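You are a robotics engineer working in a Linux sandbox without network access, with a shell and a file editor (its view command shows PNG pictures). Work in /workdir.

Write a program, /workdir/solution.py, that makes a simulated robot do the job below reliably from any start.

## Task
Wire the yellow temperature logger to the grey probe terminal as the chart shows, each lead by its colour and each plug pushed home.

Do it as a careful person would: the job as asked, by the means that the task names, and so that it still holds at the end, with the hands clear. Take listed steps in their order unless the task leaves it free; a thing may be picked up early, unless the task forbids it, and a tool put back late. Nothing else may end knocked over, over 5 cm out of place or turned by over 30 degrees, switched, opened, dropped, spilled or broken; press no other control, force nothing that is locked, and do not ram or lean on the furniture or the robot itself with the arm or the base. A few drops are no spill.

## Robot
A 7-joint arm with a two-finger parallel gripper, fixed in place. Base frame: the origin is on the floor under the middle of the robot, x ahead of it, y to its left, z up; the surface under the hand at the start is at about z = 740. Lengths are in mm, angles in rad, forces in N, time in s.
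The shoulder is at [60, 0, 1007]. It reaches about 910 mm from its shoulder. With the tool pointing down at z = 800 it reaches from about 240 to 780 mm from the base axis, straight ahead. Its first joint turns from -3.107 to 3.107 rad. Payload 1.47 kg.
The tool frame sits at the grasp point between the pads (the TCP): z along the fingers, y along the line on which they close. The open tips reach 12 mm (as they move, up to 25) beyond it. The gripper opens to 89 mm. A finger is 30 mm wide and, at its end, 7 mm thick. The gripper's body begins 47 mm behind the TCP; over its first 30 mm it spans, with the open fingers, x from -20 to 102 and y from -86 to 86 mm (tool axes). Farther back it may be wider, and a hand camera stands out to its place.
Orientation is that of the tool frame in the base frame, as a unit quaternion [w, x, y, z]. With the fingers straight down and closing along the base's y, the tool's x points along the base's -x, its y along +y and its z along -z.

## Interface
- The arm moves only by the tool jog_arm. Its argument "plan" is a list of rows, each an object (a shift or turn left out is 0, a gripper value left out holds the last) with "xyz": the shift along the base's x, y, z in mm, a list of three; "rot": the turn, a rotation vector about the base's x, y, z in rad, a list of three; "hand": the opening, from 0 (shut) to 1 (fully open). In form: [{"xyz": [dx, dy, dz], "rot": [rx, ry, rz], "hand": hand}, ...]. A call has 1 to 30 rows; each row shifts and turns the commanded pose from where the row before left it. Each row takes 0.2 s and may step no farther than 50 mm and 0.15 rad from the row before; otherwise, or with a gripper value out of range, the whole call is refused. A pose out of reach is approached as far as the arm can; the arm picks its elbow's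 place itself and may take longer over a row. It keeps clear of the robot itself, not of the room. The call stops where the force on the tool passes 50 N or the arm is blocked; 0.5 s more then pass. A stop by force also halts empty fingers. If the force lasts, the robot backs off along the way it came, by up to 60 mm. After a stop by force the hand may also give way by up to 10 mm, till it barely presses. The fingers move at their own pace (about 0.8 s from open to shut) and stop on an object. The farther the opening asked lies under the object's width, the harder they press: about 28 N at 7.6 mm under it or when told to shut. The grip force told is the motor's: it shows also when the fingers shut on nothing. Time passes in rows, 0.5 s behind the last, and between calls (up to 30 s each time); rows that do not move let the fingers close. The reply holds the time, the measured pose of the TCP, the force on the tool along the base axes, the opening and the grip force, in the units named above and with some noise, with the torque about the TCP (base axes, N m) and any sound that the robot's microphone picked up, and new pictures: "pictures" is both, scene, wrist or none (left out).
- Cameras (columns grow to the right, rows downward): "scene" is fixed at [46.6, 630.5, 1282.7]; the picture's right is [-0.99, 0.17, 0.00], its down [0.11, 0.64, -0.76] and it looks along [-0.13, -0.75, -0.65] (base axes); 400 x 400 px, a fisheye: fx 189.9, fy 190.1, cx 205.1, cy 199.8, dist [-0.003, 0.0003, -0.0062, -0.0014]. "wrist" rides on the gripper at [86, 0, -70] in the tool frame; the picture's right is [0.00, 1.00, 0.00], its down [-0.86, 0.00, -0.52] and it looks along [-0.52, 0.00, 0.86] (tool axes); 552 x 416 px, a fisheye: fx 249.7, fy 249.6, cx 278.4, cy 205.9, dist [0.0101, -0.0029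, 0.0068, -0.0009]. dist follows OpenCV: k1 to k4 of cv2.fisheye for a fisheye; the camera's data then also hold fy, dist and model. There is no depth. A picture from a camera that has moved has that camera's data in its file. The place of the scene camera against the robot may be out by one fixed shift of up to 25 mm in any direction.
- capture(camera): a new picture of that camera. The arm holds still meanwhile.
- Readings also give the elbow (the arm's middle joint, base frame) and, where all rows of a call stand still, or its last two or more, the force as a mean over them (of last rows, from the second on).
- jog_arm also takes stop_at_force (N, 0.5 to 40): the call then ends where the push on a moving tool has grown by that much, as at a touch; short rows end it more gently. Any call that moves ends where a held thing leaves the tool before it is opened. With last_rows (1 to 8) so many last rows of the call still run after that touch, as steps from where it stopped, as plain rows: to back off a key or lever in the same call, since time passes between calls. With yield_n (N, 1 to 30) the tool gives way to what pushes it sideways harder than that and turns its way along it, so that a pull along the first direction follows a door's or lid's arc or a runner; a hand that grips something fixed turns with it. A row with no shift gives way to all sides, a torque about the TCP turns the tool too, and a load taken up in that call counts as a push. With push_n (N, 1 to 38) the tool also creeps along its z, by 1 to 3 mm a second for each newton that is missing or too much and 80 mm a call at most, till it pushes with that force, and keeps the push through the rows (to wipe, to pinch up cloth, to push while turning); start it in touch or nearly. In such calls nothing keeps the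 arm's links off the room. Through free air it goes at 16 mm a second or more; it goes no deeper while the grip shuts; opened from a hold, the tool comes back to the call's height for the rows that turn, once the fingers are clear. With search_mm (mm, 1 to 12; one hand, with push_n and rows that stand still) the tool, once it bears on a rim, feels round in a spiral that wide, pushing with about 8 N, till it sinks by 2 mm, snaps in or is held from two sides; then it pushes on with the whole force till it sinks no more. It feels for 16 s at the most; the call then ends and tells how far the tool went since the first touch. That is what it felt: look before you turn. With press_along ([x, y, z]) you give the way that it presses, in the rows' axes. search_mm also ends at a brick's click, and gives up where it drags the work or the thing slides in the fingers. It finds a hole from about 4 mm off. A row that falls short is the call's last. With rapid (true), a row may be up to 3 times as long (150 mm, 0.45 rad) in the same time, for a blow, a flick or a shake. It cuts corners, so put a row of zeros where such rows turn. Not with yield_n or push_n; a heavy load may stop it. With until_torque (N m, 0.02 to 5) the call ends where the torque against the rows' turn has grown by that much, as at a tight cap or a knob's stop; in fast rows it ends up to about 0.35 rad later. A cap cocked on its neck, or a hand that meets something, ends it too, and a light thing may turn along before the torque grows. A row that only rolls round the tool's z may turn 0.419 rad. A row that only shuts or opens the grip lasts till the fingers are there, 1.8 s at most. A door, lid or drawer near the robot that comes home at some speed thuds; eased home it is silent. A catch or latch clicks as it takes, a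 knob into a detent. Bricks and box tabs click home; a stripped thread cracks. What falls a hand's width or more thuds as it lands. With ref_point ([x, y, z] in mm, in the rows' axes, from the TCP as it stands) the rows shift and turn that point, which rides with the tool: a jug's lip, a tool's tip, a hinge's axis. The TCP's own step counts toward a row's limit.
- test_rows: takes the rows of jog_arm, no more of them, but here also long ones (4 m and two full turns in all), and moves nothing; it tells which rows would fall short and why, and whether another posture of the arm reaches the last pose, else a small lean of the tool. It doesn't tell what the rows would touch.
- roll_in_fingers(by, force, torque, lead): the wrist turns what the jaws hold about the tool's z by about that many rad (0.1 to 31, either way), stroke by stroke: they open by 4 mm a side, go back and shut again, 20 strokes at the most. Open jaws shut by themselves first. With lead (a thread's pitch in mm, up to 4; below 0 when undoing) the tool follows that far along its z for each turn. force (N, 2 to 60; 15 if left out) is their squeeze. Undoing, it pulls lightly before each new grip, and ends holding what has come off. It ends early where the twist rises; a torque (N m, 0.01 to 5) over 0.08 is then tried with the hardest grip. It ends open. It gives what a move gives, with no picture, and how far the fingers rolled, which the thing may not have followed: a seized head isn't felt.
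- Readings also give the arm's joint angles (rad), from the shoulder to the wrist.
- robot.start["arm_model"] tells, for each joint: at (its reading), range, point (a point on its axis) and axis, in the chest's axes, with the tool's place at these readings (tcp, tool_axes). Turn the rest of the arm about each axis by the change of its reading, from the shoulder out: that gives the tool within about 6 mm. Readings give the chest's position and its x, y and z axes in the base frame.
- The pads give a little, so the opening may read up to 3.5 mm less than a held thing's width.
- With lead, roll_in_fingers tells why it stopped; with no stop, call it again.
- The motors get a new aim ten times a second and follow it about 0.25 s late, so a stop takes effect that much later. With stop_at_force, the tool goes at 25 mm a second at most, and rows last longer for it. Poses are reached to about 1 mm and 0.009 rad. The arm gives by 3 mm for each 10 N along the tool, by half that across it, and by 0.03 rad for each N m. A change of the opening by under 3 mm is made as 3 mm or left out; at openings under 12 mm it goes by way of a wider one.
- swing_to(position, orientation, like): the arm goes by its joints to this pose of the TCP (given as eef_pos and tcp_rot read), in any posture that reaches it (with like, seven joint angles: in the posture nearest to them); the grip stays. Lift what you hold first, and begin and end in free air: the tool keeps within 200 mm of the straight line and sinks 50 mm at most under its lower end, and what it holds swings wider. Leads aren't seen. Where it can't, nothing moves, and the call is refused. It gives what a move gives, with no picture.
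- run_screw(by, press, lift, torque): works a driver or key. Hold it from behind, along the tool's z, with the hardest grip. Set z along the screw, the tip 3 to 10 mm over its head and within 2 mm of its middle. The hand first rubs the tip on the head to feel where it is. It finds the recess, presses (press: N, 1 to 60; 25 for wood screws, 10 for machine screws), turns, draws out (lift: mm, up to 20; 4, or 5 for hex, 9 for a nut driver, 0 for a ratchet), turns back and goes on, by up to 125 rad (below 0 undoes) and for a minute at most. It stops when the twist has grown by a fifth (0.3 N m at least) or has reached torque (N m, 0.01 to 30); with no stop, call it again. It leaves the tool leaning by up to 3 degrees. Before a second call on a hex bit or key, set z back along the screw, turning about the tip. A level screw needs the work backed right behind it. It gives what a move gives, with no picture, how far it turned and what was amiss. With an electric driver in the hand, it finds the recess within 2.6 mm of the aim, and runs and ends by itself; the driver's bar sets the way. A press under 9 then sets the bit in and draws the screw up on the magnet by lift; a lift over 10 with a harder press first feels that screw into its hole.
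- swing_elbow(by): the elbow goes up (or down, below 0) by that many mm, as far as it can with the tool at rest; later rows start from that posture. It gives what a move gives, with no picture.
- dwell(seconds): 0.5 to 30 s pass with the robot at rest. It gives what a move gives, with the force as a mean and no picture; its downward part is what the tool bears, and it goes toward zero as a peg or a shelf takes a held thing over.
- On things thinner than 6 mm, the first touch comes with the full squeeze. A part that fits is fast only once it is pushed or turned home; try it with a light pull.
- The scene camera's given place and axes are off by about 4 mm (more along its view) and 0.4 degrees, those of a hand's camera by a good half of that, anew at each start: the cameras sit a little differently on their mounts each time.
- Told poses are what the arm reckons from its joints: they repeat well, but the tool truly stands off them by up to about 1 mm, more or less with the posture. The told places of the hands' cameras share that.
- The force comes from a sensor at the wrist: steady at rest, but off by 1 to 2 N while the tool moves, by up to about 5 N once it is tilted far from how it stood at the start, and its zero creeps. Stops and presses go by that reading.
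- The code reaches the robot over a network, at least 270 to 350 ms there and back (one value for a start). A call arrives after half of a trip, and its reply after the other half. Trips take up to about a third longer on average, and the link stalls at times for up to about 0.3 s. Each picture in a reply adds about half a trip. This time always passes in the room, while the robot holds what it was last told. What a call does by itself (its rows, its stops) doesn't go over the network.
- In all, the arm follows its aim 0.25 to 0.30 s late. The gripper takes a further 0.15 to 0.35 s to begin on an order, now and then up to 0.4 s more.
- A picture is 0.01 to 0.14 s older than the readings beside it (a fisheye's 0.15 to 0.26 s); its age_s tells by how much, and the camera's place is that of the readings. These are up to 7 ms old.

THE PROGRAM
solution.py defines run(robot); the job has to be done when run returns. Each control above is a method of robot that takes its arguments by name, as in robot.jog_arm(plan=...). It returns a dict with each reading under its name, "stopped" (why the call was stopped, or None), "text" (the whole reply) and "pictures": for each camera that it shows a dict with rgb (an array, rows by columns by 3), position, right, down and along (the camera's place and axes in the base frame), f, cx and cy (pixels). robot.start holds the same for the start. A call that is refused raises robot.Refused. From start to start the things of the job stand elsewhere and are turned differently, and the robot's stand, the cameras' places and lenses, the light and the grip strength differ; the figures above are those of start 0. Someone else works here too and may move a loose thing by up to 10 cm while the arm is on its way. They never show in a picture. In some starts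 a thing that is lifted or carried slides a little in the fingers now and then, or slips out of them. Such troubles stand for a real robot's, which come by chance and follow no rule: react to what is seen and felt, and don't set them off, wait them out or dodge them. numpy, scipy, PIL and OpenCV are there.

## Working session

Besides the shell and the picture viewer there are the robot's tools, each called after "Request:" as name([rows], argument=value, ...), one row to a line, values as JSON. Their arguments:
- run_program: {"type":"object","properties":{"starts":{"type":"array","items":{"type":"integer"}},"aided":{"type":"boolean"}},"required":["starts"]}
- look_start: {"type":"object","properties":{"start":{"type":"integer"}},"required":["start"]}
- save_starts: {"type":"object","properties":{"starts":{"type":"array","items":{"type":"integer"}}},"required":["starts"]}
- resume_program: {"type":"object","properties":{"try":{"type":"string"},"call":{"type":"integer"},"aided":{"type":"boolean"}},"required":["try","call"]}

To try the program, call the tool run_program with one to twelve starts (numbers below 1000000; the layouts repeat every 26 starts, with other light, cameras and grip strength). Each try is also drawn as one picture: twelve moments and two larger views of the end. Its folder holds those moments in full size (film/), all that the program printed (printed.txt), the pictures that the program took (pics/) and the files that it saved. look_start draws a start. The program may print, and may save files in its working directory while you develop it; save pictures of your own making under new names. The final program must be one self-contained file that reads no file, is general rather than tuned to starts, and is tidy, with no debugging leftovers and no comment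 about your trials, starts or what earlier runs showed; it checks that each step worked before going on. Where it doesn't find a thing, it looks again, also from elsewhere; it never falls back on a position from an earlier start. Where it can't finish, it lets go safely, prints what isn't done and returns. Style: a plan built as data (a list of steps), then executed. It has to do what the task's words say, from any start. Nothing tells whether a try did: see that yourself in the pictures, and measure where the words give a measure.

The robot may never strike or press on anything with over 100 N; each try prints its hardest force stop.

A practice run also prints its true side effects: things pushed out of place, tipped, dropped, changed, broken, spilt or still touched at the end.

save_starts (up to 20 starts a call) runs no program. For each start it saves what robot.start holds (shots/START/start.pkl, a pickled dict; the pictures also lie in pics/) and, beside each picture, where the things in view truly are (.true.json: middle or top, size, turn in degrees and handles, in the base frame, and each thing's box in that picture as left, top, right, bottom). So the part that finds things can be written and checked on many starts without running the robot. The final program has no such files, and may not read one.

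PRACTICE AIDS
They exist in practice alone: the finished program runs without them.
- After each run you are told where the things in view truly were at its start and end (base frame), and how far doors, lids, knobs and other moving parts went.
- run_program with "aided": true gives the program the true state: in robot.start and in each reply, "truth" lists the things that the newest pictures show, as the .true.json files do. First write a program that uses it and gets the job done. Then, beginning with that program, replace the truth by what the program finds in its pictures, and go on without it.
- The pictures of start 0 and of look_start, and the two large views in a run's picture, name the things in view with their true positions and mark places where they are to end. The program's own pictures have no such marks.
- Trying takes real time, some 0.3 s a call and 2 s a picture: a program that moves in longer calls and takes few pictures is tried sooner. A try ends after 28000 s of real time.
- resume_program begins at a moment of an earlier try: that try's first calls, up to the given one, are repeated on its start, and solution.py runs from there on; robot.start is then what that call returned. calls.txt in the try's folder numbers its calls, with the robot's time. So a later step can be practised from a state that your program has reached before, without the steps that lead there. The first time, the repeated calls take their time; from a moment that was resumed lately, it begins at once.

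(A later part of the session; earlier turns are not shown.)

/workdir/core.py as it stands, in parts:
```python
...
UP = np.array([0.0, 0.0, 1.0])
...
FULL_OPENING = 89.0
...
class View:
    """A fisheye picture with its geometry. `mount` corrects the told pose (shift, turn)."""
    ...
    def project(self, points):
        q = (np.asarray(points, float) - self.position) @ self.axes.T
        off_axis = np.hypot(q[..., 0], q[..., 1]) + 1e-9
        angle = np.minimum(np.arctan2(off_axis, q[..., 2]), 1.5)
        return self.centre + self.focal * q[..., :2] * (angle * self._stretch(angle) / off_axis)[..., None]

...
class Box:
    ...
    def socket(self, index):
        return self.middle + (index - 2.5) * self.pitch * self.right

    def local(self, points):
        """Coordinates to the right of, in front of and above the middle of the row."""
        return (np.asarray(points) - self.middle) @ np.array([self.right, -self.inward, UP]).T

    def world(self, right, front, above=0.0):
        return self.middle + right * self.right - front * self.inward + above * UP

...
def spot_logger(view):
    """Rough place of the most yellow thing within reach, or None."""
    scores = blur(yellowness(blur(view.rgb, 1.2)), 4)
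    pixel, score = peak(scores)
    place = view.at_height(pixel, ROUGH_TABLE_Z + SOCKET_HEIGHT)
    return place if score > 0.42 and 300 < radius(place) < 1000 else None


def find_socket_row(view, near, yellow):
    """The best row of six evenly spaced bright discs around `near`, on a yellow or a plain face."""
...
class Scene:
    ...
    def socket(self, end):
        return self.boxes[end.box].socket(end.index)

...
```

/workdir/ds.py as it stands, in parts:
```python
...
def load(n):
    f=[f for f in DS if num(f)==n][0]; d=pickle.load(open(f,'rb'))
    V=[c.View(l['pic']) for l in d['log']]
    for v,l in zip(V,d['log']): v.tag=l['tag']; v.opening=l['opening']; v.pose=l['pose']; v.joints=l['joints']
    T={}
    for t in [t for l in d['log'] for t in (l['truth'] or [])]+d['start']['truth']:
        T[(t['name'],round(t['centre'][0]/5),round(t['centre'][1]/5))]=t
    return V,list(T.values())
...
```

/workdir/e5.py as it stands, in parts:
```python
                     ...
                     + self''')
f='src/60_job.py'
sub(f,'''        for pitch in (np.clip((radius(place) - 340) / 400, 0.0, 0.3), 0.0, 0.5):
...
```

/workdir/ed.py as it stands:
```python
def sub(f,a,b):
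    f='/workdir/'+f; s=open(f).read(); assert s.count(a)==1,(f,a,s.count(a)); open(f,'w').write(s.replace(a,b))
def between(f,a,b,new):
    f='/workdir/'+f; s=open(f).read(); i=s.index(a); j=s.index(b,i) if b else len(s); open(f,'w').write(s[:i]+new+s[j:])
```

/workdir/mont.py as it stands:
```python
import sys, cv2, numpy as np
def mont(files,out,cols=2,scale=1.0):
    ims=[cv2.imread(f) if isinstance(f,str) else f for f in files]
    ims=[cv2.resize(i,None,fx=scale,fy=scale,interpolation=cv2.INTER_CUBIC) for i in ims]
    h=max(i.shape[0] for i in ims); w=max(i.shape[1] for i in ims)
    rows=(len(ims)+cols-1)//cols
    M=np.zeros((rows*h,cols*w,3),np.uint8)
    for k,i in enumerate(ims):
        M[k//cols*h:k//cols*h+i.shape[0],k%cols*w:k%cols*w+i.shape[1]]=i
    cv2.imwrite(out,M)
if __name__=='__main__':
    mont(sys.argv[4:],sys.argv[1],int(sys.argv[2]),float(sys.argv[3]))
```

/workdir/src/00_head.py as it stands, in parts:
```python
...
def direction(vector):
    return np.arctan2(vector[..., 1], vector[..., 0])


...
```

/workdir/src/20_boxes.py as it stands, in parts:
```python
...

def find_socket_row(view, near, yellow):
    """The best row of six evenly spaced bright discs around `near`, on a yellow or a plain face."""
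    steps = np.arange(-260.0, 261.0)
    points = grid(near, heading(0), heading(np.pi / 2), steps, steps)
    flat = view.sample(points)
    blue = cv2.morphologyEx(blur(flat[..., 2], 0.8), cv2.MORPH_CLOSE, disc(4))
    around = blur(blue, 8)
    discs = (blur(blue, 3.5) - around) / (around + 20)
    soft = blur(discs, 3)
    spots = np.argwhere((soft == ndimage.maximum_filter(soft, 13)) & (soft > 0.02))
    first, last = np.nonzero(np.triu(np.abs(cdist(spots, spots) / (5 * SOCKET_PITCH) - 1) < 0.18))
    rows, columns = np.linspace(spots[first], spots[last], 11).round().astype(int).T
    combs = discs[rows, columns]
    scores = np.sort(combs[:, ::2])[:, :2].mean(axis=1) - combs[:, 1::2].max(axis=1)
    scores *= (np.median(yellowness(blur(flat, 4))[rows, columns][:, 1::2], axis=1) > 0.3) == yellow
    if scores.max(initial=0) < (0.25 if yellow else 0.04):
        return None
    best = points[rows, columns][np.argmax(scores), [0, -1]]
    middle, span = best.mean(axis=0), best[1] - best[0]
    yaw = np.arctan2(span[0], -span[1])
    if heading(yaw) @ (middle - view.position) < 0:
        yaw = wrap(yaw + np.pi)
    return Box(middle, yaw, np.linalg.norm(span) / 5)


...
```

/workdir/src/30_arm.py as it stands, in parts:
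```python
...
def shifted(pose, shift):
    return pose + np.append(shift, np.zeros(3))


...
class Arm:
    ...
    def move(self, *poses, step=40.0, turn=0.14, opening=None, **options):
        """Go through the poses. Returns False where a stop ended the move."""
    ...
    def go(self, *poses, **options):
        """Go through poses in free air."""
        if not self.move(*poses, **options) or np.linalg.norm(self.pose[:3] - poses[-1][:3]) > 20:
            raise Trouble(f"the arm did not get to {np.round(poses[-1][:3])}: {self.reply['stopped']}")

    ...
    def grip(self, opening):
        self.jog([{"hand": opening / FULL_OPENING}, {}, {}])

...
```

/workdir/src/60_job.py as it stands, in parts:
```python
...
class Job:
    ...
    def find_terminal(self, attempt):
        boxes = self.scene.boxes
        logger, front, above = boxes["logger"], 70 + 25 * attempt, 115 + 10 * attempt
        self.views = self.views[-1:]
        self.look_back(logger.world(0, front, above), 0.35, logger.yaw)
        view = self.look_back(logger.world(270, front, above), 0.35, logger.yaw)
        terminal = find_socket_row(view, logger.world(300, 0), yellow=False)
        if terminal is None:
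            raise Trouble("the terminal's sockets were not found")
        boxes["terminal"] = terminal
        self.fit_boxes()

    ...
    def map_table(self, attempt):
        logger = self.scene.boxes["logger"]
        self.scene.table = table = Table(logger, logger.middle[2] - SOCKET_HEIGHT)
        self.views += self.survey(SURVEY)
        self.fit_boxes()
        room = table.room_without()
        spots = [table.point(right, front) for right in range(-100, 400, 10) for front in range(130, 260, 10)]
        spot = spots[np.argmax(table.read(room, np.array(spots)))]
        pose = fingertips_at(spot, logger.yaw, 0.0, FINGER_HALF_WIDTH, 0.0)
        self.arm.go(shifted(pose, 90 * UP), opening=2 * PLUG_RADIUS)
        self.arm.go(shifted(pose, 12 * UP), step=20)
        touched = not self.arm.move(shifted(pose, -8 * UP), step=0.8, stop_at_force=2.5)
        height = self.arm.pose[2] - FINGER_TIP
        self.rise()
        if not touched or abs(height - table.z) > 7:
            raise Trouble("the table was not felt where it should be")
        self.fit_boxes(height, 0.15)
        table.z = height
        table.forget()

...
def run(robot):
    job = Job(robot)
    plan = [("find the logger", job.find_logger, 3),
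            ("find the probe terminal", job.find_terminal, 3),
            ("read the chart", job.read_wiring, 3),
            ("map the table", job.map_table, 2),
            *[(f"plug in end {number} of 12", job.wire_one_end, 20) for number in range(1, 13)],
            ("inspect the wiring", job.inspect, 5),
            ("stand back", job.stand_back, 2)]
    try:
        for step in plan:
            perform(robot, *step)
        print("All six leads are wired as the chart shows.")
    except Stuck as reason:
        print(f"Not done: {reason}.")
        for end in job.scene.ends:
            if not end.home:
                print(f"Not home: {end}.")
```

Request:
run_program(starts=[176,177,178,179,180,181,182,183,184,185,186,187])

```text
start 176: the program ran to its end; ended at 1546 s after 638 calls; force stops 0; side effects: none; picture: runs/030_start176/film.png
truly, at the start (base frame, mm): blue lead middle [268.0, 359.0, 745.0]; blue plug middle [362.0, 475.0, 746.0], turned -41.0 degrees; blue plug middle [377.0, 423.0, 747.0], turned -39.0 degrees; white lead middle [356.0, 193.0, 742.0]; white plug middle [441.0, 291.0, 747.0], turned -64.0 degrees; white plug middle [472.0, 271.0, 747.0], turned -27.0 degrees; green lead middle [106.0, 606.0, 742.0]; green plug middle [177.0, 718.0, 747.0], turned -44.0 degrees; green plug middle [235.0, 669.0, 747.0], turned -38.0 degrees; red lead middle [521.0, 53.0, 742.0]; red plug middle [531.0, 175.0, 746.0], turned -47.0 degrees; red plug middle [603.0, 180.0, 746.0], turned -25.0 degrees; orange lead middle [257.0, 439.0, 743.0]; orange plug middle [309.0, 572.0, 747.0], turned -29.0 degrees; orange plug middle [342.0, 544.0, 747.0], turned -29.0 degrees; black lead middle [315.0, 389.0, 743.0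]
truly, at the end (base frame, mm): blue lead middle [343.0, 483.0, 766.0]; blue plug middle [299.0, 666.0, 782.0], turned -49.0 degrees; blue plug middle [521.0, 409.0, 782.0], turned -50.0 degrees; white lead middle [340.0, 474.0, 770.0]; white plug middle [495.0, 439.0, 782.0], turned -50.0 degrees; white plug middle [325.0, 636.0, 782.0], turned -49.0 degrees; green lead middle [387.0, 418.0, 771.0]; green plug middle [572.0, 350.0, 782.0], turned -49.0 degrees; green plug middle [351.0, 607.0, 782.0], turned -48.0 degrees; red lead middle [423.0, 390.0, 770.0]; red plug middle [598.0, 320.0, 782.0], turned -50.0 degrees; red plug middle [376.0, 577.0, 782.0], turned -49.0 degrees; orange lead middle [452.0, 361.0, 768.0]; orange plug middle [622.0, 289.0, 782.0], turned -50.0 degrees; orange plug middle [401.0, 547.0, 782.0], turned -49.0 degrees; black lead middle [382.0, 396.0, 758.0]
All six leads are wired as the chart shows.
HOME 12 of 12 sim 1546 real 2054 calls 637 maps 23

start 177: the program ran to its end; ended at 1370 s after 558 calls; force stops 0; side effects: none; picture: runs/030_start177/film.png
truly, at the start (base frame, mm): blue lead middle [467.0, 18.0, 734.0]; blue plug middle [603.0, 48.0, 738.0], turned -88.0 degrees; blue plug middle [605.0, -4.0, 738.0], turned -88.0 degrees; white lead middle [431.0, -169.0, 734.0]; white plug middle [594.0, -200.0, 738.0], turned -114.0 degrees; white plug middle [507.0, -242.0, 738.0], turned -93.0 degrees; green lead middle [685.0, 340.0, 735.0]; green plug middle [799.0, 257.0, 738.0], turned -159.0 degrees; green plug middle [765.0, 276.0, 738.0], turned -170.0 degrees; red lead middle [462.0, -350.0, 734.0]; red plug middle [593.0, -330.0, 738.0], turned -102.0 degrees; red plug middle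 [601.0, -400.0, 738.0], turned -109.0 degrees; orange lead middle [499.0, 258.0, 734.0]; orange plug middle [610.0, 183.0, 738.0], turned -122.0 degrees; orange plug middle [576.0, 135.0, 738.0], turned -144.0 degrees; black lead middle [375.0, -86.0, 734.0]
truly, at the end (base frame, mm): blue lead middle [543.0, 31.0, 752.0]; blue plug middle [661.0, 188.0, 774.0], turned -96.0 degrees; blue plug middle [623.0, -149.0, 774.0], turned -97.0 degrees; white lead middle [550.0, 22.0, 755.0]; white plug middle [627.0, -109.0, 774.0], turned -97.0 degrees; white plug middle [657.0, 149.0, 774.0], turned -95.0 degrees; green lead middle [538.0, -45.0, 766.0]; green plug middle [614.0, -227.0, 774.0], turned -97.0 degrees; green plug middle [652.0, 110.0, 774.0], turned -96.0 degrees; red lead middle [544.0, -89.0, 761.0]; red plug middle [610.0, -266.0, 774.0], turned -97.0 degrees; red plug middle [648.0, 71.0, 774.0], turned -96.0 degrees; orange lead middle [531.0, -123.0, 761.0]; orange plug middle [605.0, -305.0, 774.0], turned -97.0 degrees; orange plug middle [643.0, 32.0, 774.0], turned -96.0 degrees; black lead middle [523.0, -64.0, 753.0]
truly, parts that move: burger press lever turns from 0 (shut) to 80 (open) degrees: 80 at the start, 80 to 80 on the way, 80 at the end
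All six leads are wired as the chart shows.
HOME 12 of 12 sim 1370 real 1628 calls 558 maps 19

start 178: the program ran to its end; ended at 1361 s after 569 calls; force stops 0; side effects: none; picture: runs/030_start178/film.png
truly, at the start (base frame, mm): blue lead middle [422.0, 112.0, 745.0]; blue plug middle [544.0, 190.0, 749.0], turned -73.0 degrees; blue plug middle [541.0, 153.0, 749.0], turned -39.0 degrees; white lead middle [347.0, -22.0, 747.0]; white plug middle [462.0, -49.0, 749.0], turned -92.0 degrees; white plug middle [473.0, -81.0, 749.0], turned -84.0 degrees; green lead middle [449.0, 461.0, 745.0]; green plug middle [552.0, 431.0, 749.0], turned -143.0 degrees; green plug middle [562.0, 347.0, 749.0], turned -136.0 degrees; red lead middle [334.0, -210.0, 745.0]; red plug middle [472.0, -143.0, 749.0], turned -93.0 degrees; red plug middle [457.0, -241.0, 749.0], turned -57.0 degrees; orange lead middle [409.0, 340.0, 745.0]; orange plug middle [504.0, 301.0, 749.0], turned -127.0 degrees; orange plug middle [553.0, 283.0, 749.0], turned -141.0 degrees; black lead middle [386.0, 25.0, 746.0]
truly, at the end (base frame, mm): blue lead middle [495.0, 167.0, 769.0]; blue plug middle [613.0, 327.0, 785.0], turned -96.0 degrees; blue plug middle [576.0, -9.0, 785.0], turned -97.0 degrees; white lead middle [497.0, 155.0, 769.0]; white plug middle [580.0, 29.0, 784.0], turned -96.0 degrees; white plug middle [609.0, 289.0, 784.0], turned -96.0 degrees; green lead middle [492.0, 96.0, 769.0]; green plug middle [567.0, -86.0, 784.0], turned -97.0 degrees; green plug middle [605.0, 250.0, 785.0], turned -96.0 degrees; red lead middle [495.0, 54.0, 770.0]; red plug middle [561.0, -124.0, 784.0], turned -97.0 degrees; red plug middle [600.0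, 212.0, 785.0], turned -96.0 degrees; orange lead middle [522.0, 6.0, 773.0]; orange plug middle [596.0, 173.0, 785.0], turned -96.0 degrees; orange plug middle [558.0, -163.0, 785.0], turned -97.0 degrees; black lead middle [476.0, 84.0, 758.0]
All six leads are wired as the chart shows.
HOME 12 of 12 sim 1360 real 1888 calls 569 maps 19

start 179: the program ran to its end; ended at 1337 s after 530 calls; force stops 0; side effects: none; picture: runs/030_start179/film.png
truly, at the start (base frame, mm): blue lead middle [493.0, 146.0, 743.0]; blue plug middle [592.0, 114.0, 748.0], turned -120.0 degrees; blue plug middle [640.0, 115.0, 747.0], turned -127.0 degrees; white lead middle [480.0, -28.0, 743.0]; white plug middle [622.0, -105.0, 747.0], turned -117.0 degrees; white plug middle [508.0, -152.0, 747.0], turned -156.0 degrees; green lead middle [610.0, 376.0, 743.0]; green plug middle [751.0, 380.0, 747.0], turned -92.0 degrees; green plug middle [743.0, 357.0, 747.0], turned -90.0 degrees; red lead middle [484.0, -277.0, 743.0]; red plug middle [634.0, -224.0, 747.0], turned -77.0 degrees; red plug middle [594.0, -275.0, 747.0], turned -58.0 degrees; orange lead middle [538.0, 327.0, 743.0]; orange plug middle [685.0, 321.0, 747.0], turned -90.0 degrees; orange plug middle [643.0, 247.0, 747.0], turned -141.0 degrees; black lead middle [428.0, 1.0, 744.0]
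truly, at the end (base frame, mm): blue lead middle [600.0, 135.0, 766.0]; blue plug middle [676.0, -40.0, 784.0], turned -94.0 degrees; blue plug middle [698.0, 300.0, 784.0], turned -93.0 degrees; white lead middle [591.0, 132.0, 772.0]; white plug middle [679.0, 1.0, 784.0], turned -94.0 degrees; white plug middle [695.0, 259.0, 784.0], turned -93.0 degrees; green lead middle [594.0, 52.0, 779.0]; green plug middle [671.0, -121.0, 784.0], turned -94.0 degrees; green plug middle [692.0, 218.0, 784.0], turned -93.0 degrees; red lead middle [593.0, 13.0, 771.0]; red plug middle [668.0, -162.0, 784.0], turned -94.0 degrees; red plug middle [690.0, 178.0, 784.0], turned -93.0 degrees; orange lead middle [582.0, -24.0, 770.0]; orange plug middle [666.0, -202.0, 784.0], turned -94.0 degrees; orange plug middle [686.0, 138.0, 784.0], turned -93.0 degrees; black lead middle [550.0, 17.0, 758.0]
All six leads are wired as the chart shows.
HOME 12 of 12 sim 1336 real 1597 calls 530 maps 18

start 180: the program ran to its end; ended at 1520 s after 620 calls; force stops 0; side effects: none; picture: runs/030_start180/film.png
truly, at the start (base frame, mm): blue lead middle [359.0, 393.0, 741.0]; blue plug middle [400.0, 493.0, 746.0], turned -62.0 degrees; blue plug middle [464.0, 512.0, 746.0], turned -30.0 degrees; white lead middle [431.0, 205.0, 743.0]; white plug middle [566.0, 259.0, 746.0], turned -63.0 degrees; white plug middle [562.0, 212.0, 746.0], turned -79.0 degrees; green lead middle [185.0, 605.0, 742.0]; green plug middle [292.0, 696.0, 745.0], turned -62.0 degrees; green plug middle [317.0, 650.0, 745.0], turned -60.0 degrees; red lead middle [645.0, 101.0, 741.0]; red plug middle [675.0, 193.0, 745.0], turned -57.0 degrees; red plug middle [744.0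, 235.0, 746.0], turned -30.0 degrees; orange lead middle [244.0, 555.0, 743.0]; orange plug middle [358.0, 596.0, 745.0], turned -79.0 degrees; orange plug middle [391.0, 589.0, 745.0], turned -74.0 degrees; black lead middle [486.0, 220.0, 741.0]
truly, at the end (base frame, mm): blue lead middle [402.0, 458.0, 758.0]; blue plug middle [372.0, 651.0, 783.0], turned -51.0 degrees; blue plug middle [586.0, 386.0, 783.0], turned -52.0 degrees; white lead middle [409.0, 465.0, 764.0]; white plug middle [560.0, 418.0, 783.0], turned -52.0 degrees; white plug middle [398.0, 620.0, 783.0], turned -51.0 degrees; green lead middle [471.0, 396.0, 769.0]; green plug middle [637.0, 322.0, 783.0], turned -51.0 degrees; green plug middle [424.0, 588.0, 783.0], turned -50.0 degrees; red lead middle [500.0, 374.0, 772.0]; red plug middle [663.0, 291.0, 783.0], turned -52.0 degrees; red plug middle [448.0, 555.0, 783.0], turned -50.0 degrees; orange lead middle [510.0, 349.0, 770.0]; orange plug middle [688.0, 259.0, 783.0], turned -51.0 degrees; orange plug middle [475.0, 524.0, 783.0], turned -51.0 degrees; black lead middle [457.0, 346.0, 752.0]
All six leads are wired as the chart shows.
HOME 12 of 12 sim 1520 real 2068 calls 620 maps 21

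start 181: the program ran to its end; ended at 1437 s after 579 calls; force stops 0; side effects: none; picture: runs/030_start181/film.png
truly, at the start (base frame, mm): blue lead middle [428.0, 107.0, 754.0]; blue plug middle [522.0, 202.0, 755.0], turned -60.0 degrees; blue plug middle [561.0, 165.0, 755.0], turned -52.0 degrees; white lead middle [429.0, -26.0, 751.0]; white plug middle [573.0, -56.0, 756.0], turned -114.0 degrees; white plug middle [535.0, -110.0, 756.0], turned -118.0 degrees; green lead middle [511.0, 516.0, 752.0]; green plug middle [650.0, 521.0, 755.0], turned -98.0 degrees; green plug middle [634.0, 471.0, 755.0], turned -124.0 degrees; red lead middle [328.0, -168.0, 752.0]; red plug middle [476.0, -149.0, 755.0], turned -68.0 degrees; red plug middle [434.0, -126.0, 756.0], turned -70.0 degrees; orange lead middle [418.0, 322.0, 751.0]; orange plug middle [498.0, 390.0, 755.0], turned -105.0 degrees; orange plug middle [574.0, 357.0, 756.0], turned -84.0 degrees; black lead middle [365.0, 103.0, 751.0]
truly, at the end (base frame, mm): blue lead middle [491.0, 187.0, 767.0]; blue plug middle [589.0, 358.0, 792.0], turned -89.0 degrees; blue plug middle [592.0, 18.0, 792.0], turned -90.0 degrees; white lead middle [496.0, 186.0, 770.0]; white plug middle [592.0, 58.0, 792.0], turned -90.0 degrees; white plug middle [590.0, 318.0, 792.0], turned -89.0 degrees; green lead middle [497.0, 106.0, 783.0]; green plug middle [593.0, -63.0, 792.0], turned -90.0 degrees; green plug middle [590.0, 277.0, 792.0], turned -89.0 degrees; red lead middle [504.0, 69.0, 780.0]; red plug middle [594.0, -103.0, 792.0], turned -90.0 degrees; red plug middle [590.0, 237.0, 792.0], turned -89.0 degrees; orange lead middle [495.0, 29.0, 777.0]; orange plug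 middle [594.0, -143.0, 792.0], turned -90.0 degrees; orange plug middle [591.0, 197.0, 792.0], turned -89.0 degrees; black lead middle [471.0, 47.0, 766.0]
All six leads are wired as the chart shows.
HOME 12 of 12 sim 1437 real 1752 calls 577 maps 20

start 182: the program ran to its end; ended at 1434 s after 606 calls; force stops 0; side effects: none; picture: runs/030_start182/film.png
truly, at the start (base frame, mm): blue lead middle [378.0, 183.0, 744.0]; blue plug middle [512.0, 191.0, 747.0], turned -72.0 degrees; blue plug middle [501.0, 240.0, 748.0], turned -71.0 degrees; white lead middle [569.0, -57.0, 743.0]; white plug middle [630.0, 81.0, 748.0], turned -17.0 degrees; white plug middle [698.0, -7.0, 748.0], turned -47.0 degrees; green lead middle [437.0, 340.0, 743.0]; green plug middle [374.0, 482.0, 748.0], turned 9.0 degrees; green plug middle [449.0, 463.0, 748.0], turned 26.0 degrees; red lead middle [615.0, -131.0, 743.0]; red plug middle [708.0, -24.0, 748.0], turned -35.0 degrees; red plug middle [749.0, -95.0, 748.0], turned -69.0 degrees; orange lead middle [528.0, 124.0, 744.0]; orange plug middle [573.0, 255.0, 748.0], turned -31.0 degrees; orange plug middle [618.0, 228.0, 748.0], turned -31.0 degrees; black lead middle [518.0, 61.0, 744.0]
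truly, at the end (base frame, mm): blue lead middle [546.0, 244.0, 766.0]; blue plug middle [716.0, 173.0, 784.0], turned -46.0 degrees; blue plug middle [479.0, 417.0, 784.0], turned -45.0 degrees; white lead middle [533.0, 236.0, 769.0]; white plug middle [688.0, 202.0, 784.0], turned -46.0 degrees; white plug middle [507.0, 388.0, 784.0], turned -46.0 degrees; green lead middle [584.0, 173.0, 774.0]; green plug middle [771.0, 116.0, 784.0], turned -46.0 degrees; green plug middle [535.0, 360.0, 784.0], turned -46.0 degrees; red lead middle [620.0, 149.0, 769.0]; red plug middle [799.0, 88.0, 784.0], turned -46.0 degrees; red plug middle [562.0, 331.0, 784.0], turned -46.0 degrees; orange lead middle [636.0, 109.0, 758.0]; orange plug middle [590.0, 303.0, 784.0], turned -46.0 degrees; orange plug middle [826.0, 59.0, 784.0], turned -47.0 degrees; black lead middle [589.0, 120.0, 760.0]
find the probe terminal: the last pictures show too few of the sockets
All six leads are wired as the chart shows.
HOME 12 of 12 sim 1434 real 1734 calls 606 maps 20

start 183: the program ran to its end; ended at 1395 s after 581 calls; force stops 0; side effects: none; picture: runs/030_start183/film.png
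truly, at the start (base frame, mm): blue lead middle [455.0, 82.0, 752.0]; blue plug middle [528.0, 207.0, 755.0], turned -38.0 degrees; blue plug middle [552.0, 170.0, 755.0], turned -40.0 degrees; white lead middle [677.0, -99.0, 753.0]; white plug middle [710.0, 44.0, 755.0], turned -20.0 degrees; green lead middle [360.0, 470.0, 751.0]; green plug middle [502.0, 520.0, 755.0], turned -85.0 degrees; green plug middle [477.0, 487.0, 755.0], turned -90.0 degrees; red lead middle [664.0, -77.0, 751.0]; red plug middle [794.0, -129.0, 755.0], turned -101.0 degrees; orange lead middle [437.0, 188.0, 751.0]; orange plug middle [481.0, 305.0, 755.0], turned -49.0 degrees; orange plug middle [562.0, 280.0, 755.0], turned -49.0 degrees; black lead middle [501.0, 43.0, 752.0]; black plug middle [587.0, 140.0, 755.0], turned -55.0 degrees; black plug middle [630.0, 112.0, 755.0], turned -52.0 degrees
truly, at the end (base frame, mm): blue lead middle [525.0, 199.0, 769.0]; blue plug middle [493.0, 394.0, 791.0], turned -49.0 degrees; blue plug middle [711.0, 135.0, 791.0], turned -51.0 degrees; white lead middle [532.0, 204.0, 771.0]; white plug middle [686.0, 165.0, 791.0], turned -50.0 degrees; white plug middle [518.0, 365.0, 791.0], turned -50.0 degrees; green lead middle [582.0, 147.0, 781.0]; green plug middle [762.0, 76.0, 791.0], turned -50.0 degrees; green plug middle [543.0, 335.0, 791.0], turned -50.0 degrees; red lead middle [612.0, 120.0, 779.0]; red plug middle [787.0, 47.0, 791.0], turned -50.0 degrees; red plug middle [568.0, 305.0, 791.0], turned -50.0 degrees; orange lead middle [629.0, 87.0, 779.0]; orange plug middle [812.0, 17.0, 791.0], turned -50.0 degrees; orange plug middle [593.0, 275.0, 791.0], turned -49.0 degrees; black lead middle [579.0, 97.0,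 763.0]
find the probe terminal: the last pictures show too few of the sockets
map the table: the table was not felt where it should be
All six leads are wired as the chart shows.
HOME 12 of 12 sim 1395 real 1752 calls 581 maps 19

start 184: the program ran to its end; ended at 1378 s after 542 calls; force stops 0; side effects: none; picture: runs/030_start184/film.png
truly, at the start (base frame, mm): blue lead middle [274.0, 377.0, 751.0]; blue plug middle [274.0, 515.0, 754.0], turned -10.0 degrees; blue plug middle [324.0, 507.0, 754.0], turned -12.0 degrees; white lead middle [336.0, 301.0, 749.0]; white plug middle [415.0, 418.0, 754.0], turned -21.0 degrees; white plug middle [441.0, 376.0, 754.0], turned -66.0 degrees; green lead middle [-7.0, 633.0, 750.0]; green plug middle [135.0, 673.0, 754.0], turned -77.0 degrees; green plug middle [119.0, 574.0, 754.0], turned -114.0 degrees; red lead middle [471.0, 277.0, 749.0]; red plug middle [615.0, 297.0, 754.0], turned -89.0 degrees; red plug middle [595.0, 284.0, 754.0], turned -95.0 degrees; orange lead middle [106.0, 478.0, 749.0]; orange plug middle [168.0, 571.0, 754.0], turned -71.0 degrees; orange plug middle [250.0, 548.0, 754.0], turned -63.0 degrees; black lead middle [217.0, 353.0, 750.0]
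truly, at the end (base frame, mm): blue lead middle [248.0, 497.0, 776.0]; blue plug middle [200.0, 691.0, 789.0], turned -46.0 degrees; blue plug middle [435.0, 447.0, 789.0], turned -47.0 degrees; white lead middle [234.0, 489.0, 763.0]; white plug middle [228.0, 664.0, 789.0], turned -46.0 degrees; white plug middle [408.0, 475.0, 789.0], turned -47.0 degrees; green lead middle [310.0, 457.0, 773.0]; green plug middle [488.0, 391.0, 789.0], turned -46.0 degrees; green plug middle [255.0, 636.0, 789.0], turned -46.0 degrees; red lead middle [335.0, 422.0, 777.0]; red plug middle [515.0, 363.0, 789.0], turned -47.0 degrees; red plug middle [281.0, 608.0, 789.0], turned -46.0 degrees; orange lead middle [365.0, 405.0, 777.0]; orange plug middle [542.0, 335.0, 789.0], turned -47.0 degrees; orange plug middle [308.0, 580.0, 789.0], turned -46.0 degrees; black lead middle [305.0, 396.0, 773.0]
All six leads are wired as the chart shows.
HOME 12 of 12 sim 1378 real 1732 calls 542 maps 20

start 185: the program ran to its end; ended at 1541 s after 659 calls; force stops 0; side effects: none; picture: runs/030_start185/film.png
truly, at the start (base frame, mm): blue lead middle [320.0, 336.0, 746.0]; blue plug middle [290.0, 450.0, 750.0], turned -29.0 degrees; blue plug middle [374.0, 488.0, 750.0], turned -7.0 degrees; white lead middle [382.0, 178.0, 747.0]; white plug middle [490.0, 254.0, 750.0], turned -56.0 degrees; white plug middle [507.0, 243.0, 750.0], turned -67.0 degrees; green lead middle [109.0, 464.0, 747.0]; green plug middle [182.0, 572.0, 750.0], turned -51.0 degrees; green plug middle [208.0, 567.0, 750.0], turned -32.0 degrees; red lead middle [578.0, 87.0, 745.0]; red plug middle [613.0, 232.0, 750.0], turned 17.0 degrees; red plug middle [580.0,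 187.0, 750.0], turned 24.0 degrees; orange lead middle [164.0, 432.0, 745.0]; orange plug middle [255.0, 540.0, 750.0], turned -51.0 degrees; orange plug middle [288.0, 499.0, 750.0], turned -51.0 degrees; black lead middle [374.0, 245.0, 749.0]
truly, at the end (base frame, mm): blue lead middle [325.0, 456.0, 775.0]; blue plug middle [500.0, 388.0, 787.0], turned -46.0 degrees; blue plug middle [264.0, 634.0, 787.0], turned -46.0 degrees; white lead middle [294.0, 431.0, 765.0]; white plug middle [292.0, 605.0, 787.0], turned -46.0 degrees; white plug middle [472.0, 418.0, 787.0], turned -46.0 degrees; green lead middle [367.0, 395.0, 769.0]; green plug middle [556.0, 330.0, 787.0], turned -46.0 degrees; green plug middle [320.0, 575.0, 787.0], turned -46.0 degrees; red lead middle [414.0, 372.0, 774.0]; red plug middle [349.0, 546.0, 787.0], turned -45.0 degrees; red plug middle [584.0, 300.0, 787.0], turned -47.0 degrees; orange lead middle [427.0, 331.0, 778.0]; orange plug middle [613.0, 271.0, 787.0], turned -46.0 degrees; orange plug middle [377.0, 516.0, 787.0], turned -46.0 degrees; black lead middle [386.0, 331.0, 758.0]
All six leads are wired as the chart shows.
HOME 12 of 12 sim 1541 real 1963 calls 659 maps 24

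start 186: the program ran to its end; ended at 1270 s after 542 calls; force stops 0; side effects: none; picture: runs/030_start186/film.png
truly, at the start (base frame, mm): blue lead middle [324.0, 365.0, 746.0]; blue plug middle [377.0, 492.0, 751.0], turned -20.0 degrees; blue plug middle [463.0, 427.0, 751.0], turned -51.0 degrees; white lead middle [299.0, 230.0, 743.0]; white plug middle [381.0, 318.0, 751.0], turned -70.0 degrees; white plug middle [447.0, 282.0, 751.0], turned -59.0 degrees; green lead middle [182.0, 660.0, 746.0]; green plug middle [245.0, 779.0, 751.0], turned -49.0 degrees; green plug middle [295.0, 740.0, 751.0], turned -74.0 degrees; red lead middle [480.0, 122.0, 746.0]; red plug middle [576.0, 234.0, 751.0], turned -71.0 degrees; orange lead middle [203.0, 538.0, 746.0]; orange plug middle [349.0, 559.0, 751.0], turned -87.0 degrees; orange plug middle [331.0, 519.0, 751.0], turned -97.0 degrees; black lead middle [428.0, 241.0, 747.0]; black plug middle [446.0, 380.0, 751.0], turned -34.0 degrees
truly, at the end (base frame, mm): blue lead middle [373.0, 470.0, 768.0]; blue plug middle [330.0, 662.0, 788.0], turned -47.0 degrees; blue plug middle [562.0, 413.0, 788.0], turned -47.0 degrees; white lead middle [357.0, 458.0, 768.0]; white plug middle [358.0, 633.0, 787.0], turned -47.0 degrees; white plug middle [534.0, 443.0, 788.0], turned -47.0 degrees; green lead middle [431.0, 415.0, 779.0]; green plug middle [617.0, 354.0, 787.0], turned -48.0 degrees; green plug middle [385.0, 603.0, 788.0], turned -47.0 degrees; red lead middle [464.0, 387.0, 773.0]; red plug middle [643.0, 324.0, 787.0], turned -48.0 degrees; red plug middle [412.0, 574.0, 788.0], turned -47.0 degrees; orange lead middle [481.0, 351.0, 766.0]; orange plug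 middle [440.0, 545.0, 788.0], turned -47.0 degrees; orange plug middle [671.0, 296.0, 787.0], turned -47.0 degrees; black lead middle [441.0, 359.0, 759.0]
All six leads are wired as the chart shows.
HOME 12 of 12 sim 1270 real 1540 calls 542 maps 19

start 187: the program ran to its end; ended at 1412 s after 565 calls; force stops 0; side effects: none; picture: runs/030_start187/film.png
truly, at the start (base frame, mm): blue lead middle [389.0, 191.0, 748.0]; blue plug middle [516.0, 270.0, 751.0], turned -64.0 degrees; blue plug middle [525.0, 188.0, 751.0], turned -72.0 degrees; white lead middle [361.0, -56.0, 748.0]; white plug middle [479.0, -21.0, 751.0], turned -93.0 degrees; white plug middle [513.0, -76.0, 751.0], turned -90.0 degrees; green lead middle [336.0, 443.0, 747.0]; green plug middle [476.0, 459.0, 751.0], turned -127.0 degrees; green plug middle [436.0, 315.0, 751.0], turned -117.0 degrees; red lead middle [448.0, -113.0, 747.0]; red plug middle [594.0, -154.0, 751.0], turned -116.0 degrees; red plug middle [545.0, -165.0, 751.0], turned -78.0 degrees; orange lead middle [427.0, 397.0, 747.0]; orange plug middle [582.0, 444.0, 751.0], turned -74.0 degrees; orange plug middle [531.0, 327.0, 751.0], turned -72.0 degrees; black lead middle [442.0, 177.0, 748.0]
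truly, at the end (base frame, mm): blue lead middle [490.0, 228.0, 776.0]; blue plug middle [598.0, 396.0, 788.0], turned -92.0 degrees; blue plug middle [585.0, 56.0, 788.0], turned -93.0 degrees; white lead middle [498.0, 229.0, 765.0]; white plug middle [586.0, 96.0, 788.0], turned -93.0 degrees; white plug middle [597.0, 355.0, 788.0], turned -92.0 degrees; green lead middle [501.0, 149.0, 773.0]; green plug middle [582.0, -25.0, 788.0], turned -92.0 degrees; green plug middle [595.0, 315.0, 788.0], turned -92.0 degrees; red lead middle [493.0, 106.0, 775.0]; red plug middle [580.0, -65.0, 788.0], turned -93.0 degrees; red plug middle [594.0, 275.0, 788.0], turned -92.0 degrees; orange lead middle [499.0, 70.0, 772.0]; orange plug middle [579.0, -105.0, 788.0], turned -92.0 degrees; orange plug middle [592.0, 234.0, 788.0], turned -92.0 degrees; black lead middle [466.0, 137.0, 764.0]
All six leads are wired as the chart shows.
HOME 12 of 12 sim 1412 real 2116 calls 564 maps 20
```

```bash
cd /workdir; cp core.py core_030.py; sed -n 1,52p runs/030_start183/log.txt | cut -c1-150; cat > t46.py <<'E'
import pickle,sys,glob,numpy as np,core as c,types,cv2
from mont import mont
np.set_printoptions(suppress=True,precision=2,linewidth=200)
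ims=[]
for f in sorted(sum((glob.glob(f'runs/{a}*/log.pkl') for a in sys.argv[1:]),[])):
    d=pickle.load(open(f,'rb')); s=pickle.loads(d['snaps'][0]); P=d['pics']; TL=s['boxes']['logger']
    W=lambda w:[p['pic'] for p in P if p['where']==w]
    v0=c.View(W('find_logger')[-1]); L=c.find_socket_row(v0,c.spot_logger(v0),True)
    vs=[v0]+[c.View(p) for p in W('find_terminal')[:2]]
    T=c.find_socket_row(vs[-1],L.world(300,0),False)
    print(f,'L',TL.local(L.middle),L.yaw-TL.yaw,L.pitch,'T',TL.local(T.middle),T.yaw-TL.yaw,T.pitch,TL.pitch)
    for v in vs:
        im=np.ascontiguousarray(v.rgb[...,::-1].astype(np.uint8))
        for b in (L,T):
            for k in range(6): cv2.circle(im,tuple(v.project(b.socket(k)).round().astype(int)),2,(0,0,255),-1)
        ims.append(im)
mont(ims,'v/a.png',3)
E
python3 t46.py 030_start182 030_start183
```

```text
find_logger real=0 0
   #1 t=2 rows=5  -> [387.3 207.2 960.1] w=88.8/0 el=-23 F=[ 0.2  0.  -0.1]   
   #2 picture 0
find_terminal real=3 0
   #3 t=4 rows=6  -> [ -0.3  69.7 114.8] w=88.8/0 el=8 F=[ 0.1 -0.1  0.2]   
   #4 picture 1
   #5 t=8 rows=8  -> [270.3  70.  115.1] w=88.8/0 el=25 F=[0.  0.2 0. ]   
   #6 picture 2
!! find_terminal: the last pictures show too few of the sockets
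find_terminal real=8 1
   #7 t=11 rows=8  -> [  0.   95.  124.7] w=88.8/0 el=2 F=[0.1 0.  0.1]   
   #8 picture 3
   #9 t=14 rows=8  -> [270.4  95.  124.9] w=88.8/0 el=26 F=[ 0.  -0.1 -0.1]   
   #10 picture 4
read_wiring real=13 0
   #11 t=17 rows=6  -> [199.2   9.8 284.5] w=88.8/0 el=8 F=[0.2 0.  0.3]   
   #12 picture 5
   #13 t=20 rows=7  -> [120.3 190.7 199.8] w=88.8/0 el=-4 F=[ 0.3  0.4 -0.1]   
   #14 t=23 rows=swing  -> [119.9 190.  199.9] w=88.8/0 el=-3 F=[ 0.1  0.1 -0.2]   
   #15 t=28 rows=swing  -> [297.8  64.7  98.6] w=88.8/0 el=-12 F=[ 0.3  0.3 -0.1]   
   #16 picture 6
map_table real=30 0
   #17 t=30 rows=swing  -> [389.5 164.8  90.3] w=88.8/0 el=-15 F=[ 0.1 -0.1 -0.1]   
   #18 picture 7
   #19 t=34 rows=swing  -> [191.1 170.   90.9] w=88.8/0 el=-10 F=[0.1 0.  0. ]   
   #20 picture 8
   #21 t=36 rows=swing  -> [  0.4 170.2  90.2] w=88.8/0 el=7 F=[ 0.3 -0.1 -0.1]   
   #22 picture 9
   #23 t=39 rows=swing  -> [-190.   134.4   91.1] w=88.8/0 el=-1 F=[0.3 0.  0.3]   
   #24 picture 10
   #25 t=43 rows=5  -> [-96.  213.1  68. ] w=14.0/0 el=4 F=[ 0.1  0.  -0.3]   
   #26 t=45 rows=5  -> [-96.7 212.9 -10.5] w=14.0/0 el=-5 F=[ 0.1 -0.2  0. ]   
   #27 t=47 rows=21 stop_at_force=2.5 -> [-96.8 213.  -14.4] w=14.0/0 el=-5 F=[0.2 0.  0. ]  STOP stopped in row 8: the force on the tool chang 
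   #28 t=53 rows=19 stop_at_force=5 -> [-96.7 212.7  88.7] w=14.0/0 el=7 F=[ 0.1 -0.4 -0.3]   
!! map_table: the table was not felt where it should be
map_table real=51 1
   #29 t=54 rows=swing  -> [-190.8  134.6   90.5] w=14.0/0 el=1 F=[-0.3 -0.3 -0.3]   
   #30 t=57 rows=3  -> [-190.   134.    91.3] w=88.8/0 el=1 F=[ 0.3 -0.2  0.2]   
   #31 picture 11
   #32 t=59 rows=swing  -> [  0.5 169.   91.2] w=88.8/0 el=8 F=[0. 0. 0.]   
   #33 picture 12
   #34 t=62 rows=swing  -> [190.6 169.4  90.8] w=88.8/0 el=-9 F=[0.1 0.1 0.2]   
   #35 picture 13
   #36 t=65 rows=swing  -> [388.8 164.4  91.1] w=88.8/0 el=-15 F=[0.2 0.1 0.1]   
   #37 picture 14
   #38 t=72 rows=14  -> [-97.4 219.7  71.5] w=14.8/0 el=18 F=[0.3 0.  0.3]   
   #39 t=74 rows=5  -> [-101.2  220.8   -7.1] w=14.8/0 el=-10 F=[ 0.1  0.  -0.1]   
   #40 t=77 rows=21 stop_at_force=2.5 -> [-100.1  219.1  -14.6] w=14.8/0 el=-15 F=[0.2 0.1 0.2]  STOP stopped in row 12: the force on the tool chan 
   #41 t=82 rows=19 stop_at_force=5 -> [-100.1  219.9   92. ] w=14.8/0 el=23 F=[-0.2  0.  -0.4]   
wire_one_end real=75 0
choose_grasp real=75
   #42 t=85 rows=swing  -> [-189.7  133.1   92.3] w=14.8/0 el=1 F=[0.  0.1 0.1]   
runs/030_start182/log.pkl L [ 1.54  3.18 -0.65] 0.0017533235614570764 39.60202015049232 T [384.23 132.16  -0.65] -2.412988742785689 46.72386970275472 39.72295123511995
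runs/030_start183/log.pkl L [  6.75 -10.36  -7.02] 0.005044091993403166 40.0019999500025 T [499.52  36.68  -7.02] -2.0725705740685356 47.146579939588406 38.93681162447554
```

View /workdir/v/a.png

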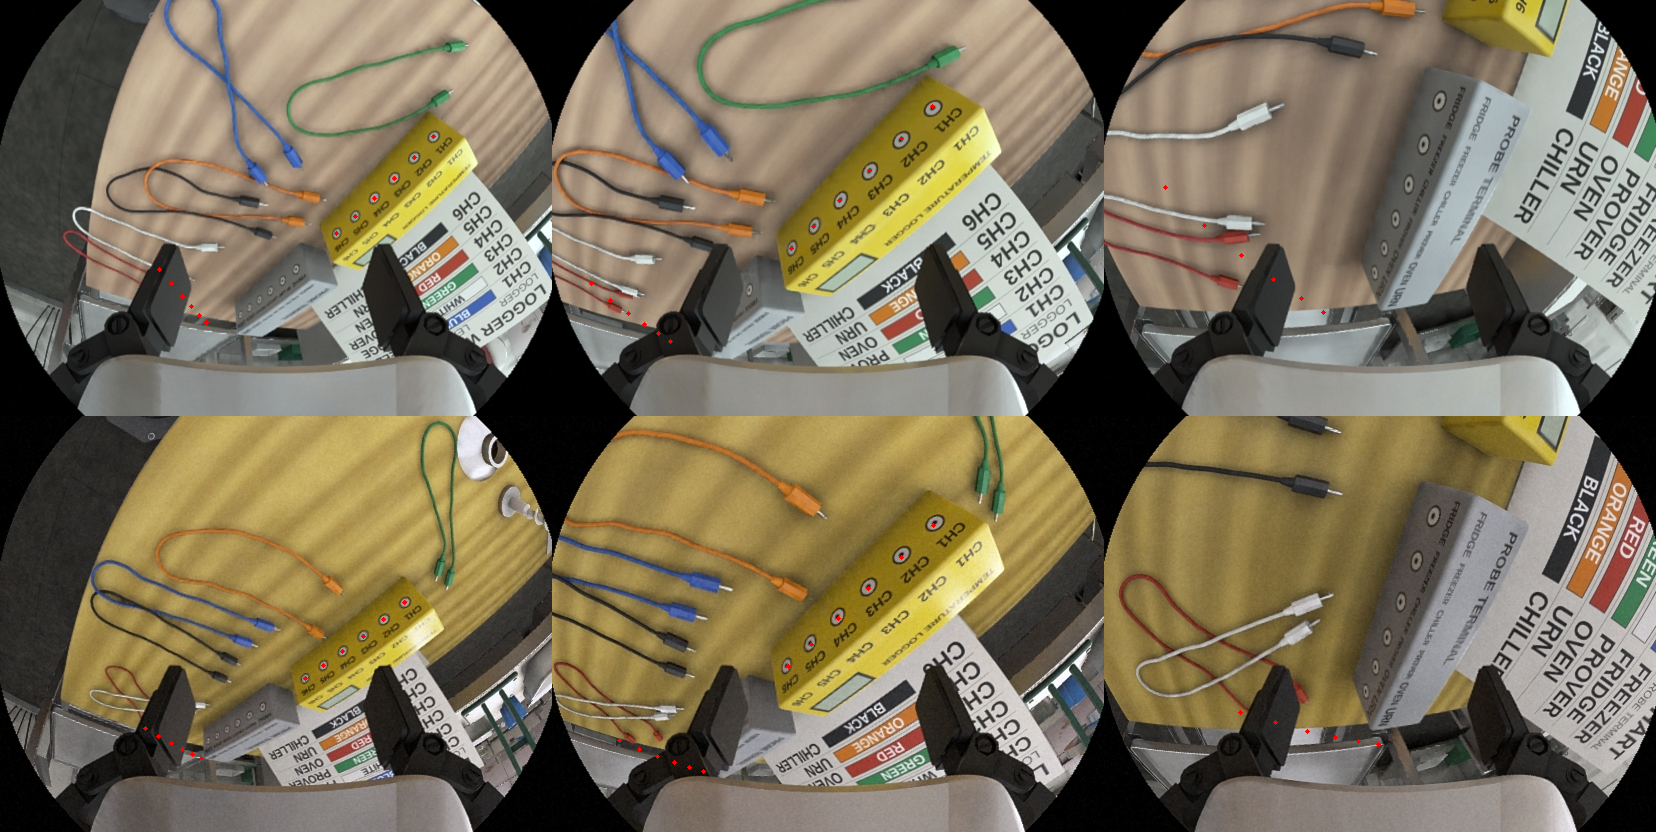

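```bash
cd /workdir && python3 - <<'E'
from ed import *
sub('src/20_boxes.py','''def find_socket_row(view, near, yellow):
    """The best row of six evenly spaced bright discs around `near`, on a yellow or a plain face."""
''','''def find_socket_row(view, near, yellow, along=None):
    """The best row of six evenly spaced bright discs around `near`, on a yellow or a plain face.

    With `along`, only rows that run roughly that way count.
    """
''')
sub('src/20_boxes.py','''    if scores.max(initial=0) <''','''    if along is not None:
        scores *= np.abs(np.sin(direction((spots[last] - spots[first])[:, ::-1]) - direction(along))) < 0.5
    if scores.max(initial=0) <''')
sub('src/60_job.py','yellow=False)','yellow=False, along=logger.right)')
sub('src/60_job.py','''        self.arm.go(shifted(pose, 12 * UP), step=20)
        touched = not self.arm.move(shifted(pose, -8 * UP), step=0.8, stop_at_force=2.5)
''','''        self.arm.go(shifted(pose, 24 * UP), step=20)
        touched = not self.arm.move(shifted(pose, -16 * UP), step=0.8, stop_at_force=2.5)
''')
sub('src/60_job.py','abs(height - table.z) > 7:','height > table.z + 14:')
sub('src/60_job.py','job.find_terminal, 3)','job.find_terminal, 4)')
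sub('src/60_job.py','job.map_table, 2)','job.map_table, 3)')
sub('src/30_arm.py','''[{"hand": opening / FULL_OPENING}, {}, {}]''','''[{"hand": min(opening / FULL_OPENING, 1.0)}, {}, {}]''')
E
python3 build.py; sed -i 's/L.world(300,0),False)/L.world(300,0),False,L.right)/' t46.py t43.py; sed -i "s/^    print(f,'L'/    if T is None: print(f,None); continue\n    print(f[5:17],'L'/" t46.py; python3 t46.py 030 027 024 | cut -c1-170; python3 sm.py 030 | grep -c tug;  python3 sm.py 030 | grep "SEARCH\|!"
```

```text
024_start154 L [3.49 6.51 1.25] -0.0005553525577681739 39.824615503479755 T [299.68   4.24   1.25] -0.006811527191103117 40.13676618762403 40.70805598191797
024_start155 L [ -0.94 -14.02  -8.72] -0.009224864575050637 41.6 T [308.54 -10.66  -8.72] 0.0047277183221764805 43.00418584277581 40.17345682613088
024_start156 L [1.74 2.36 0.07] 0.005671932565000426 39.74166579296847 T [300.69   1.74   0.07] 0.005671932565000426 39.74166579296847 39.731222231695405
024_start157 L [-2.42 -9.77 -6.91] 0.006100492615710773 40.0019999500025 T [300.25  -9.34  -6.91] 0.01040569167014016 40.41435388571738 38.919566380510254
024_start158 L [-2.12 -7.54 -5.21] 0.002408568935570843 40.17262749684168 T [305.36  -5.96  -5.21] 0.006584657294529395 41.72529209005013 38.70951673179152
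024_start159 L [ 0.37 -9.22 -3.83] 0.004456293975284131 42.290897365745266 T [307.86  -7.53  -3.83] 0.017940908861370675 43.69942791387548 40.83828759350743
024_start160 L [-0.36 -3.82 -3.93] -0.0033716690569816077 40.90036674652197 T [303.07  -5.76  -3.93] 0.007833058629766798 42.15874760948195 40.19043125043157
024_start161 L [ 1.65 -8.63 -4.29] 0.0006448819740679443 40.831360496559505 T [308.67  -8.6   -4.29] 0.006833607692141884 42.423106911210546 40.275051391553596
024_start162 L [ 0.66 -1.16  1.9 ] 0.0014733724703840378 40.607881008493905 T [301.03  -1.26   1.9 ] 0.008771639633243455 41.1655195521689 40.47654008336349
024_start163 L [-1.29 -3.92  0.57] -0.01466236356809103 39.232639472765534 T [298.77  -3.42   0.57] -0.0035123462921088366 39.13719458520245 38.66699534749534
027_start164 L [2.95 2.37 0.64] -0.009886734462069682 39.400507610943286 T [301.96   1.83   0.64] 0.01018823922307853 40.00449974690348 39.97195535219603
027_start165 L [-0.34 -6.33 -5.71] 0.002053388801022349 40.47122434520607 T [306.06  -8.15  -5.71] 0.01436466827106142 41.90751722543344 39.82993048156565
027_start166 L [ 3.9  10.89  9.77] 0.00518985866511526 36.817930414405424 T [298.03   7.72   9.77] 0.0057832247617383425 36.61912068851463 38.66132805015645
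027_start167 L [8.36 0.37 5.85] 0.0030999944256673156 38.90089973252547 T [304.16   2.16   5.85] -0.007791908311859622 39.27340066762745 39.83927667772887
027_start168 L [ 3.75 -0.8   1.31] 0.005848138458400931 37.68607169764447 T [303.29  -0.81   1.31] 0.008883241772033812 38.11823710509184 38.01498228424538
027_start169 L [  0.64 -12.12  -8.07] 0.004658487230841835 41.84590780470654 T [309.17  -8.99  -8.07] 0.020426821481831836 43.891229192174606 39.76323946142341
027_start170 L [ 1.99 -4.4  -1.2 ] 0.0020220282738830503 40.06494727314639 T [305.03  -5.16  -1.2 ] 0.007723330496970229 41.50228909349459 39.98944484532314
027_start171 L [-0.09  9.28  7.83] -0.007070605288926446 38.893187064060456 T [296.81   6.75   7.83] 0.007286117314894147 39.18622206847708 39.83927041344763
027_start172 L [1.79 1.81 5.21] -0.005070724216943753 37.091238857714096 T [299.48   0.65   5.21] 0.005678425970018344 37.12142238654117 37.893285432841566
027_start173 L [2.85 4.55 3.26] 0.006905366052045447 39.715991741362814 T [300.92   1.75   3.26] 0.003812770948412758 40.70823012610595 40.538947001502926
027_start174 L [ 5.24 10.42  5.96] 0.00031101866080351925 38.13764544383935 T [300.23   6.97   5.96] 0.0035971195544277634 37.98157448026608 39.66740869111422
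027_start175 L [ 5.41 -2.19 -4.34] 0.006434074667624079 39.08657058376956 T [307.05  -2.23  -4.34] 0.013371525312278754 40.2715780669196 38.67432041334834
030_start176 L [ 1.2  -3.6   1.22] -0.0006900550400787964 38.57045501416855 T [300.49  -3.34   1.22] -0.001231766796407463 38.28837943815329 39.20929279799768
030_start177 L [-2.08  9.23  9.64] 0.0003925560341876133 37.43634597553559 T [294.38   4.48   9.64] 0.005704363512144844 37.41443571671234 39.406886165953026
030_start178 L [ 1.7   0.82 -0.59] 0.002543238482010435 38.629004646767704 T [300.27   0.72  -0.59] 0.0031032832270431188 38.82782507429434 38.7850216412199
030_start179 L [-1.25 -3.13 -0.94] -0.0011994850173962512 41.28195731793734 T [304.21  -3.61  -0.94] 0.009738187899909823 42.257307060436304 40.67582220856308
030_start180 L [3.21 2.68 1.67] -0.0026866654765279607 40.13676618762403 T [302.5    3.56   1.67] 0.005061674177172182 40.3871266618461 40.74042210090898
030_start181 L [-14.84 -15.43  -8.4 ] -0.019554017180606995 42.60187789288166 T [296.63 -11.95  -8.4 ] -0.005469820566710292 42.600469480981076 40.20847461402807
030_start182 L [ 1.54  3.18 -0.65] 0.0017533235614570764 39.60202015049232 T [300.46   1.61  -0.65] 0.012479362310637843 39.73965274131116 39.72295123511995
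030_start183 L [  6.75 -10.36  -7.02] 0.005044091993403166 40.0019999500025 T [305.6   -4.33  -7.02] -0.014265394735475612 39.35936991365588 38.93681162447554
030_start184 L [ 1.18 -3.86 -5.25] -0.006686132222577967 39.048687557970496 T [303.95  -4.04  -5.25] 0.0011676434636198607 40.17262749684168 38.720353597920564
030_start185 L [-0.93 -6.03 -3.89] -0.0015202874690265489 41.86932051036892 T [305.11  -3.92  -3.89] 0.00884654065520607 42.85277120560583 40.810488322663026
030_start186 L [ 0.05 -7.31 -3.76] 0.0020177680802915265 40.47122434520607 T [306.07  -7.79  -3.76] 0.012918219925602825 41.1655195521689 40.228700061821314
030_start187 L [-5.44 -7.62 -4.55] 0.021255405920237717 40.40792001575928 T [299.24  -8.18  -4.55] 0.003513758888331435 42.63003635935583 40.29973956635636
98
 !the last pictures show too few of the sockets
 !the last pictures show too few of the sockets !the table was not felt where it should be
```

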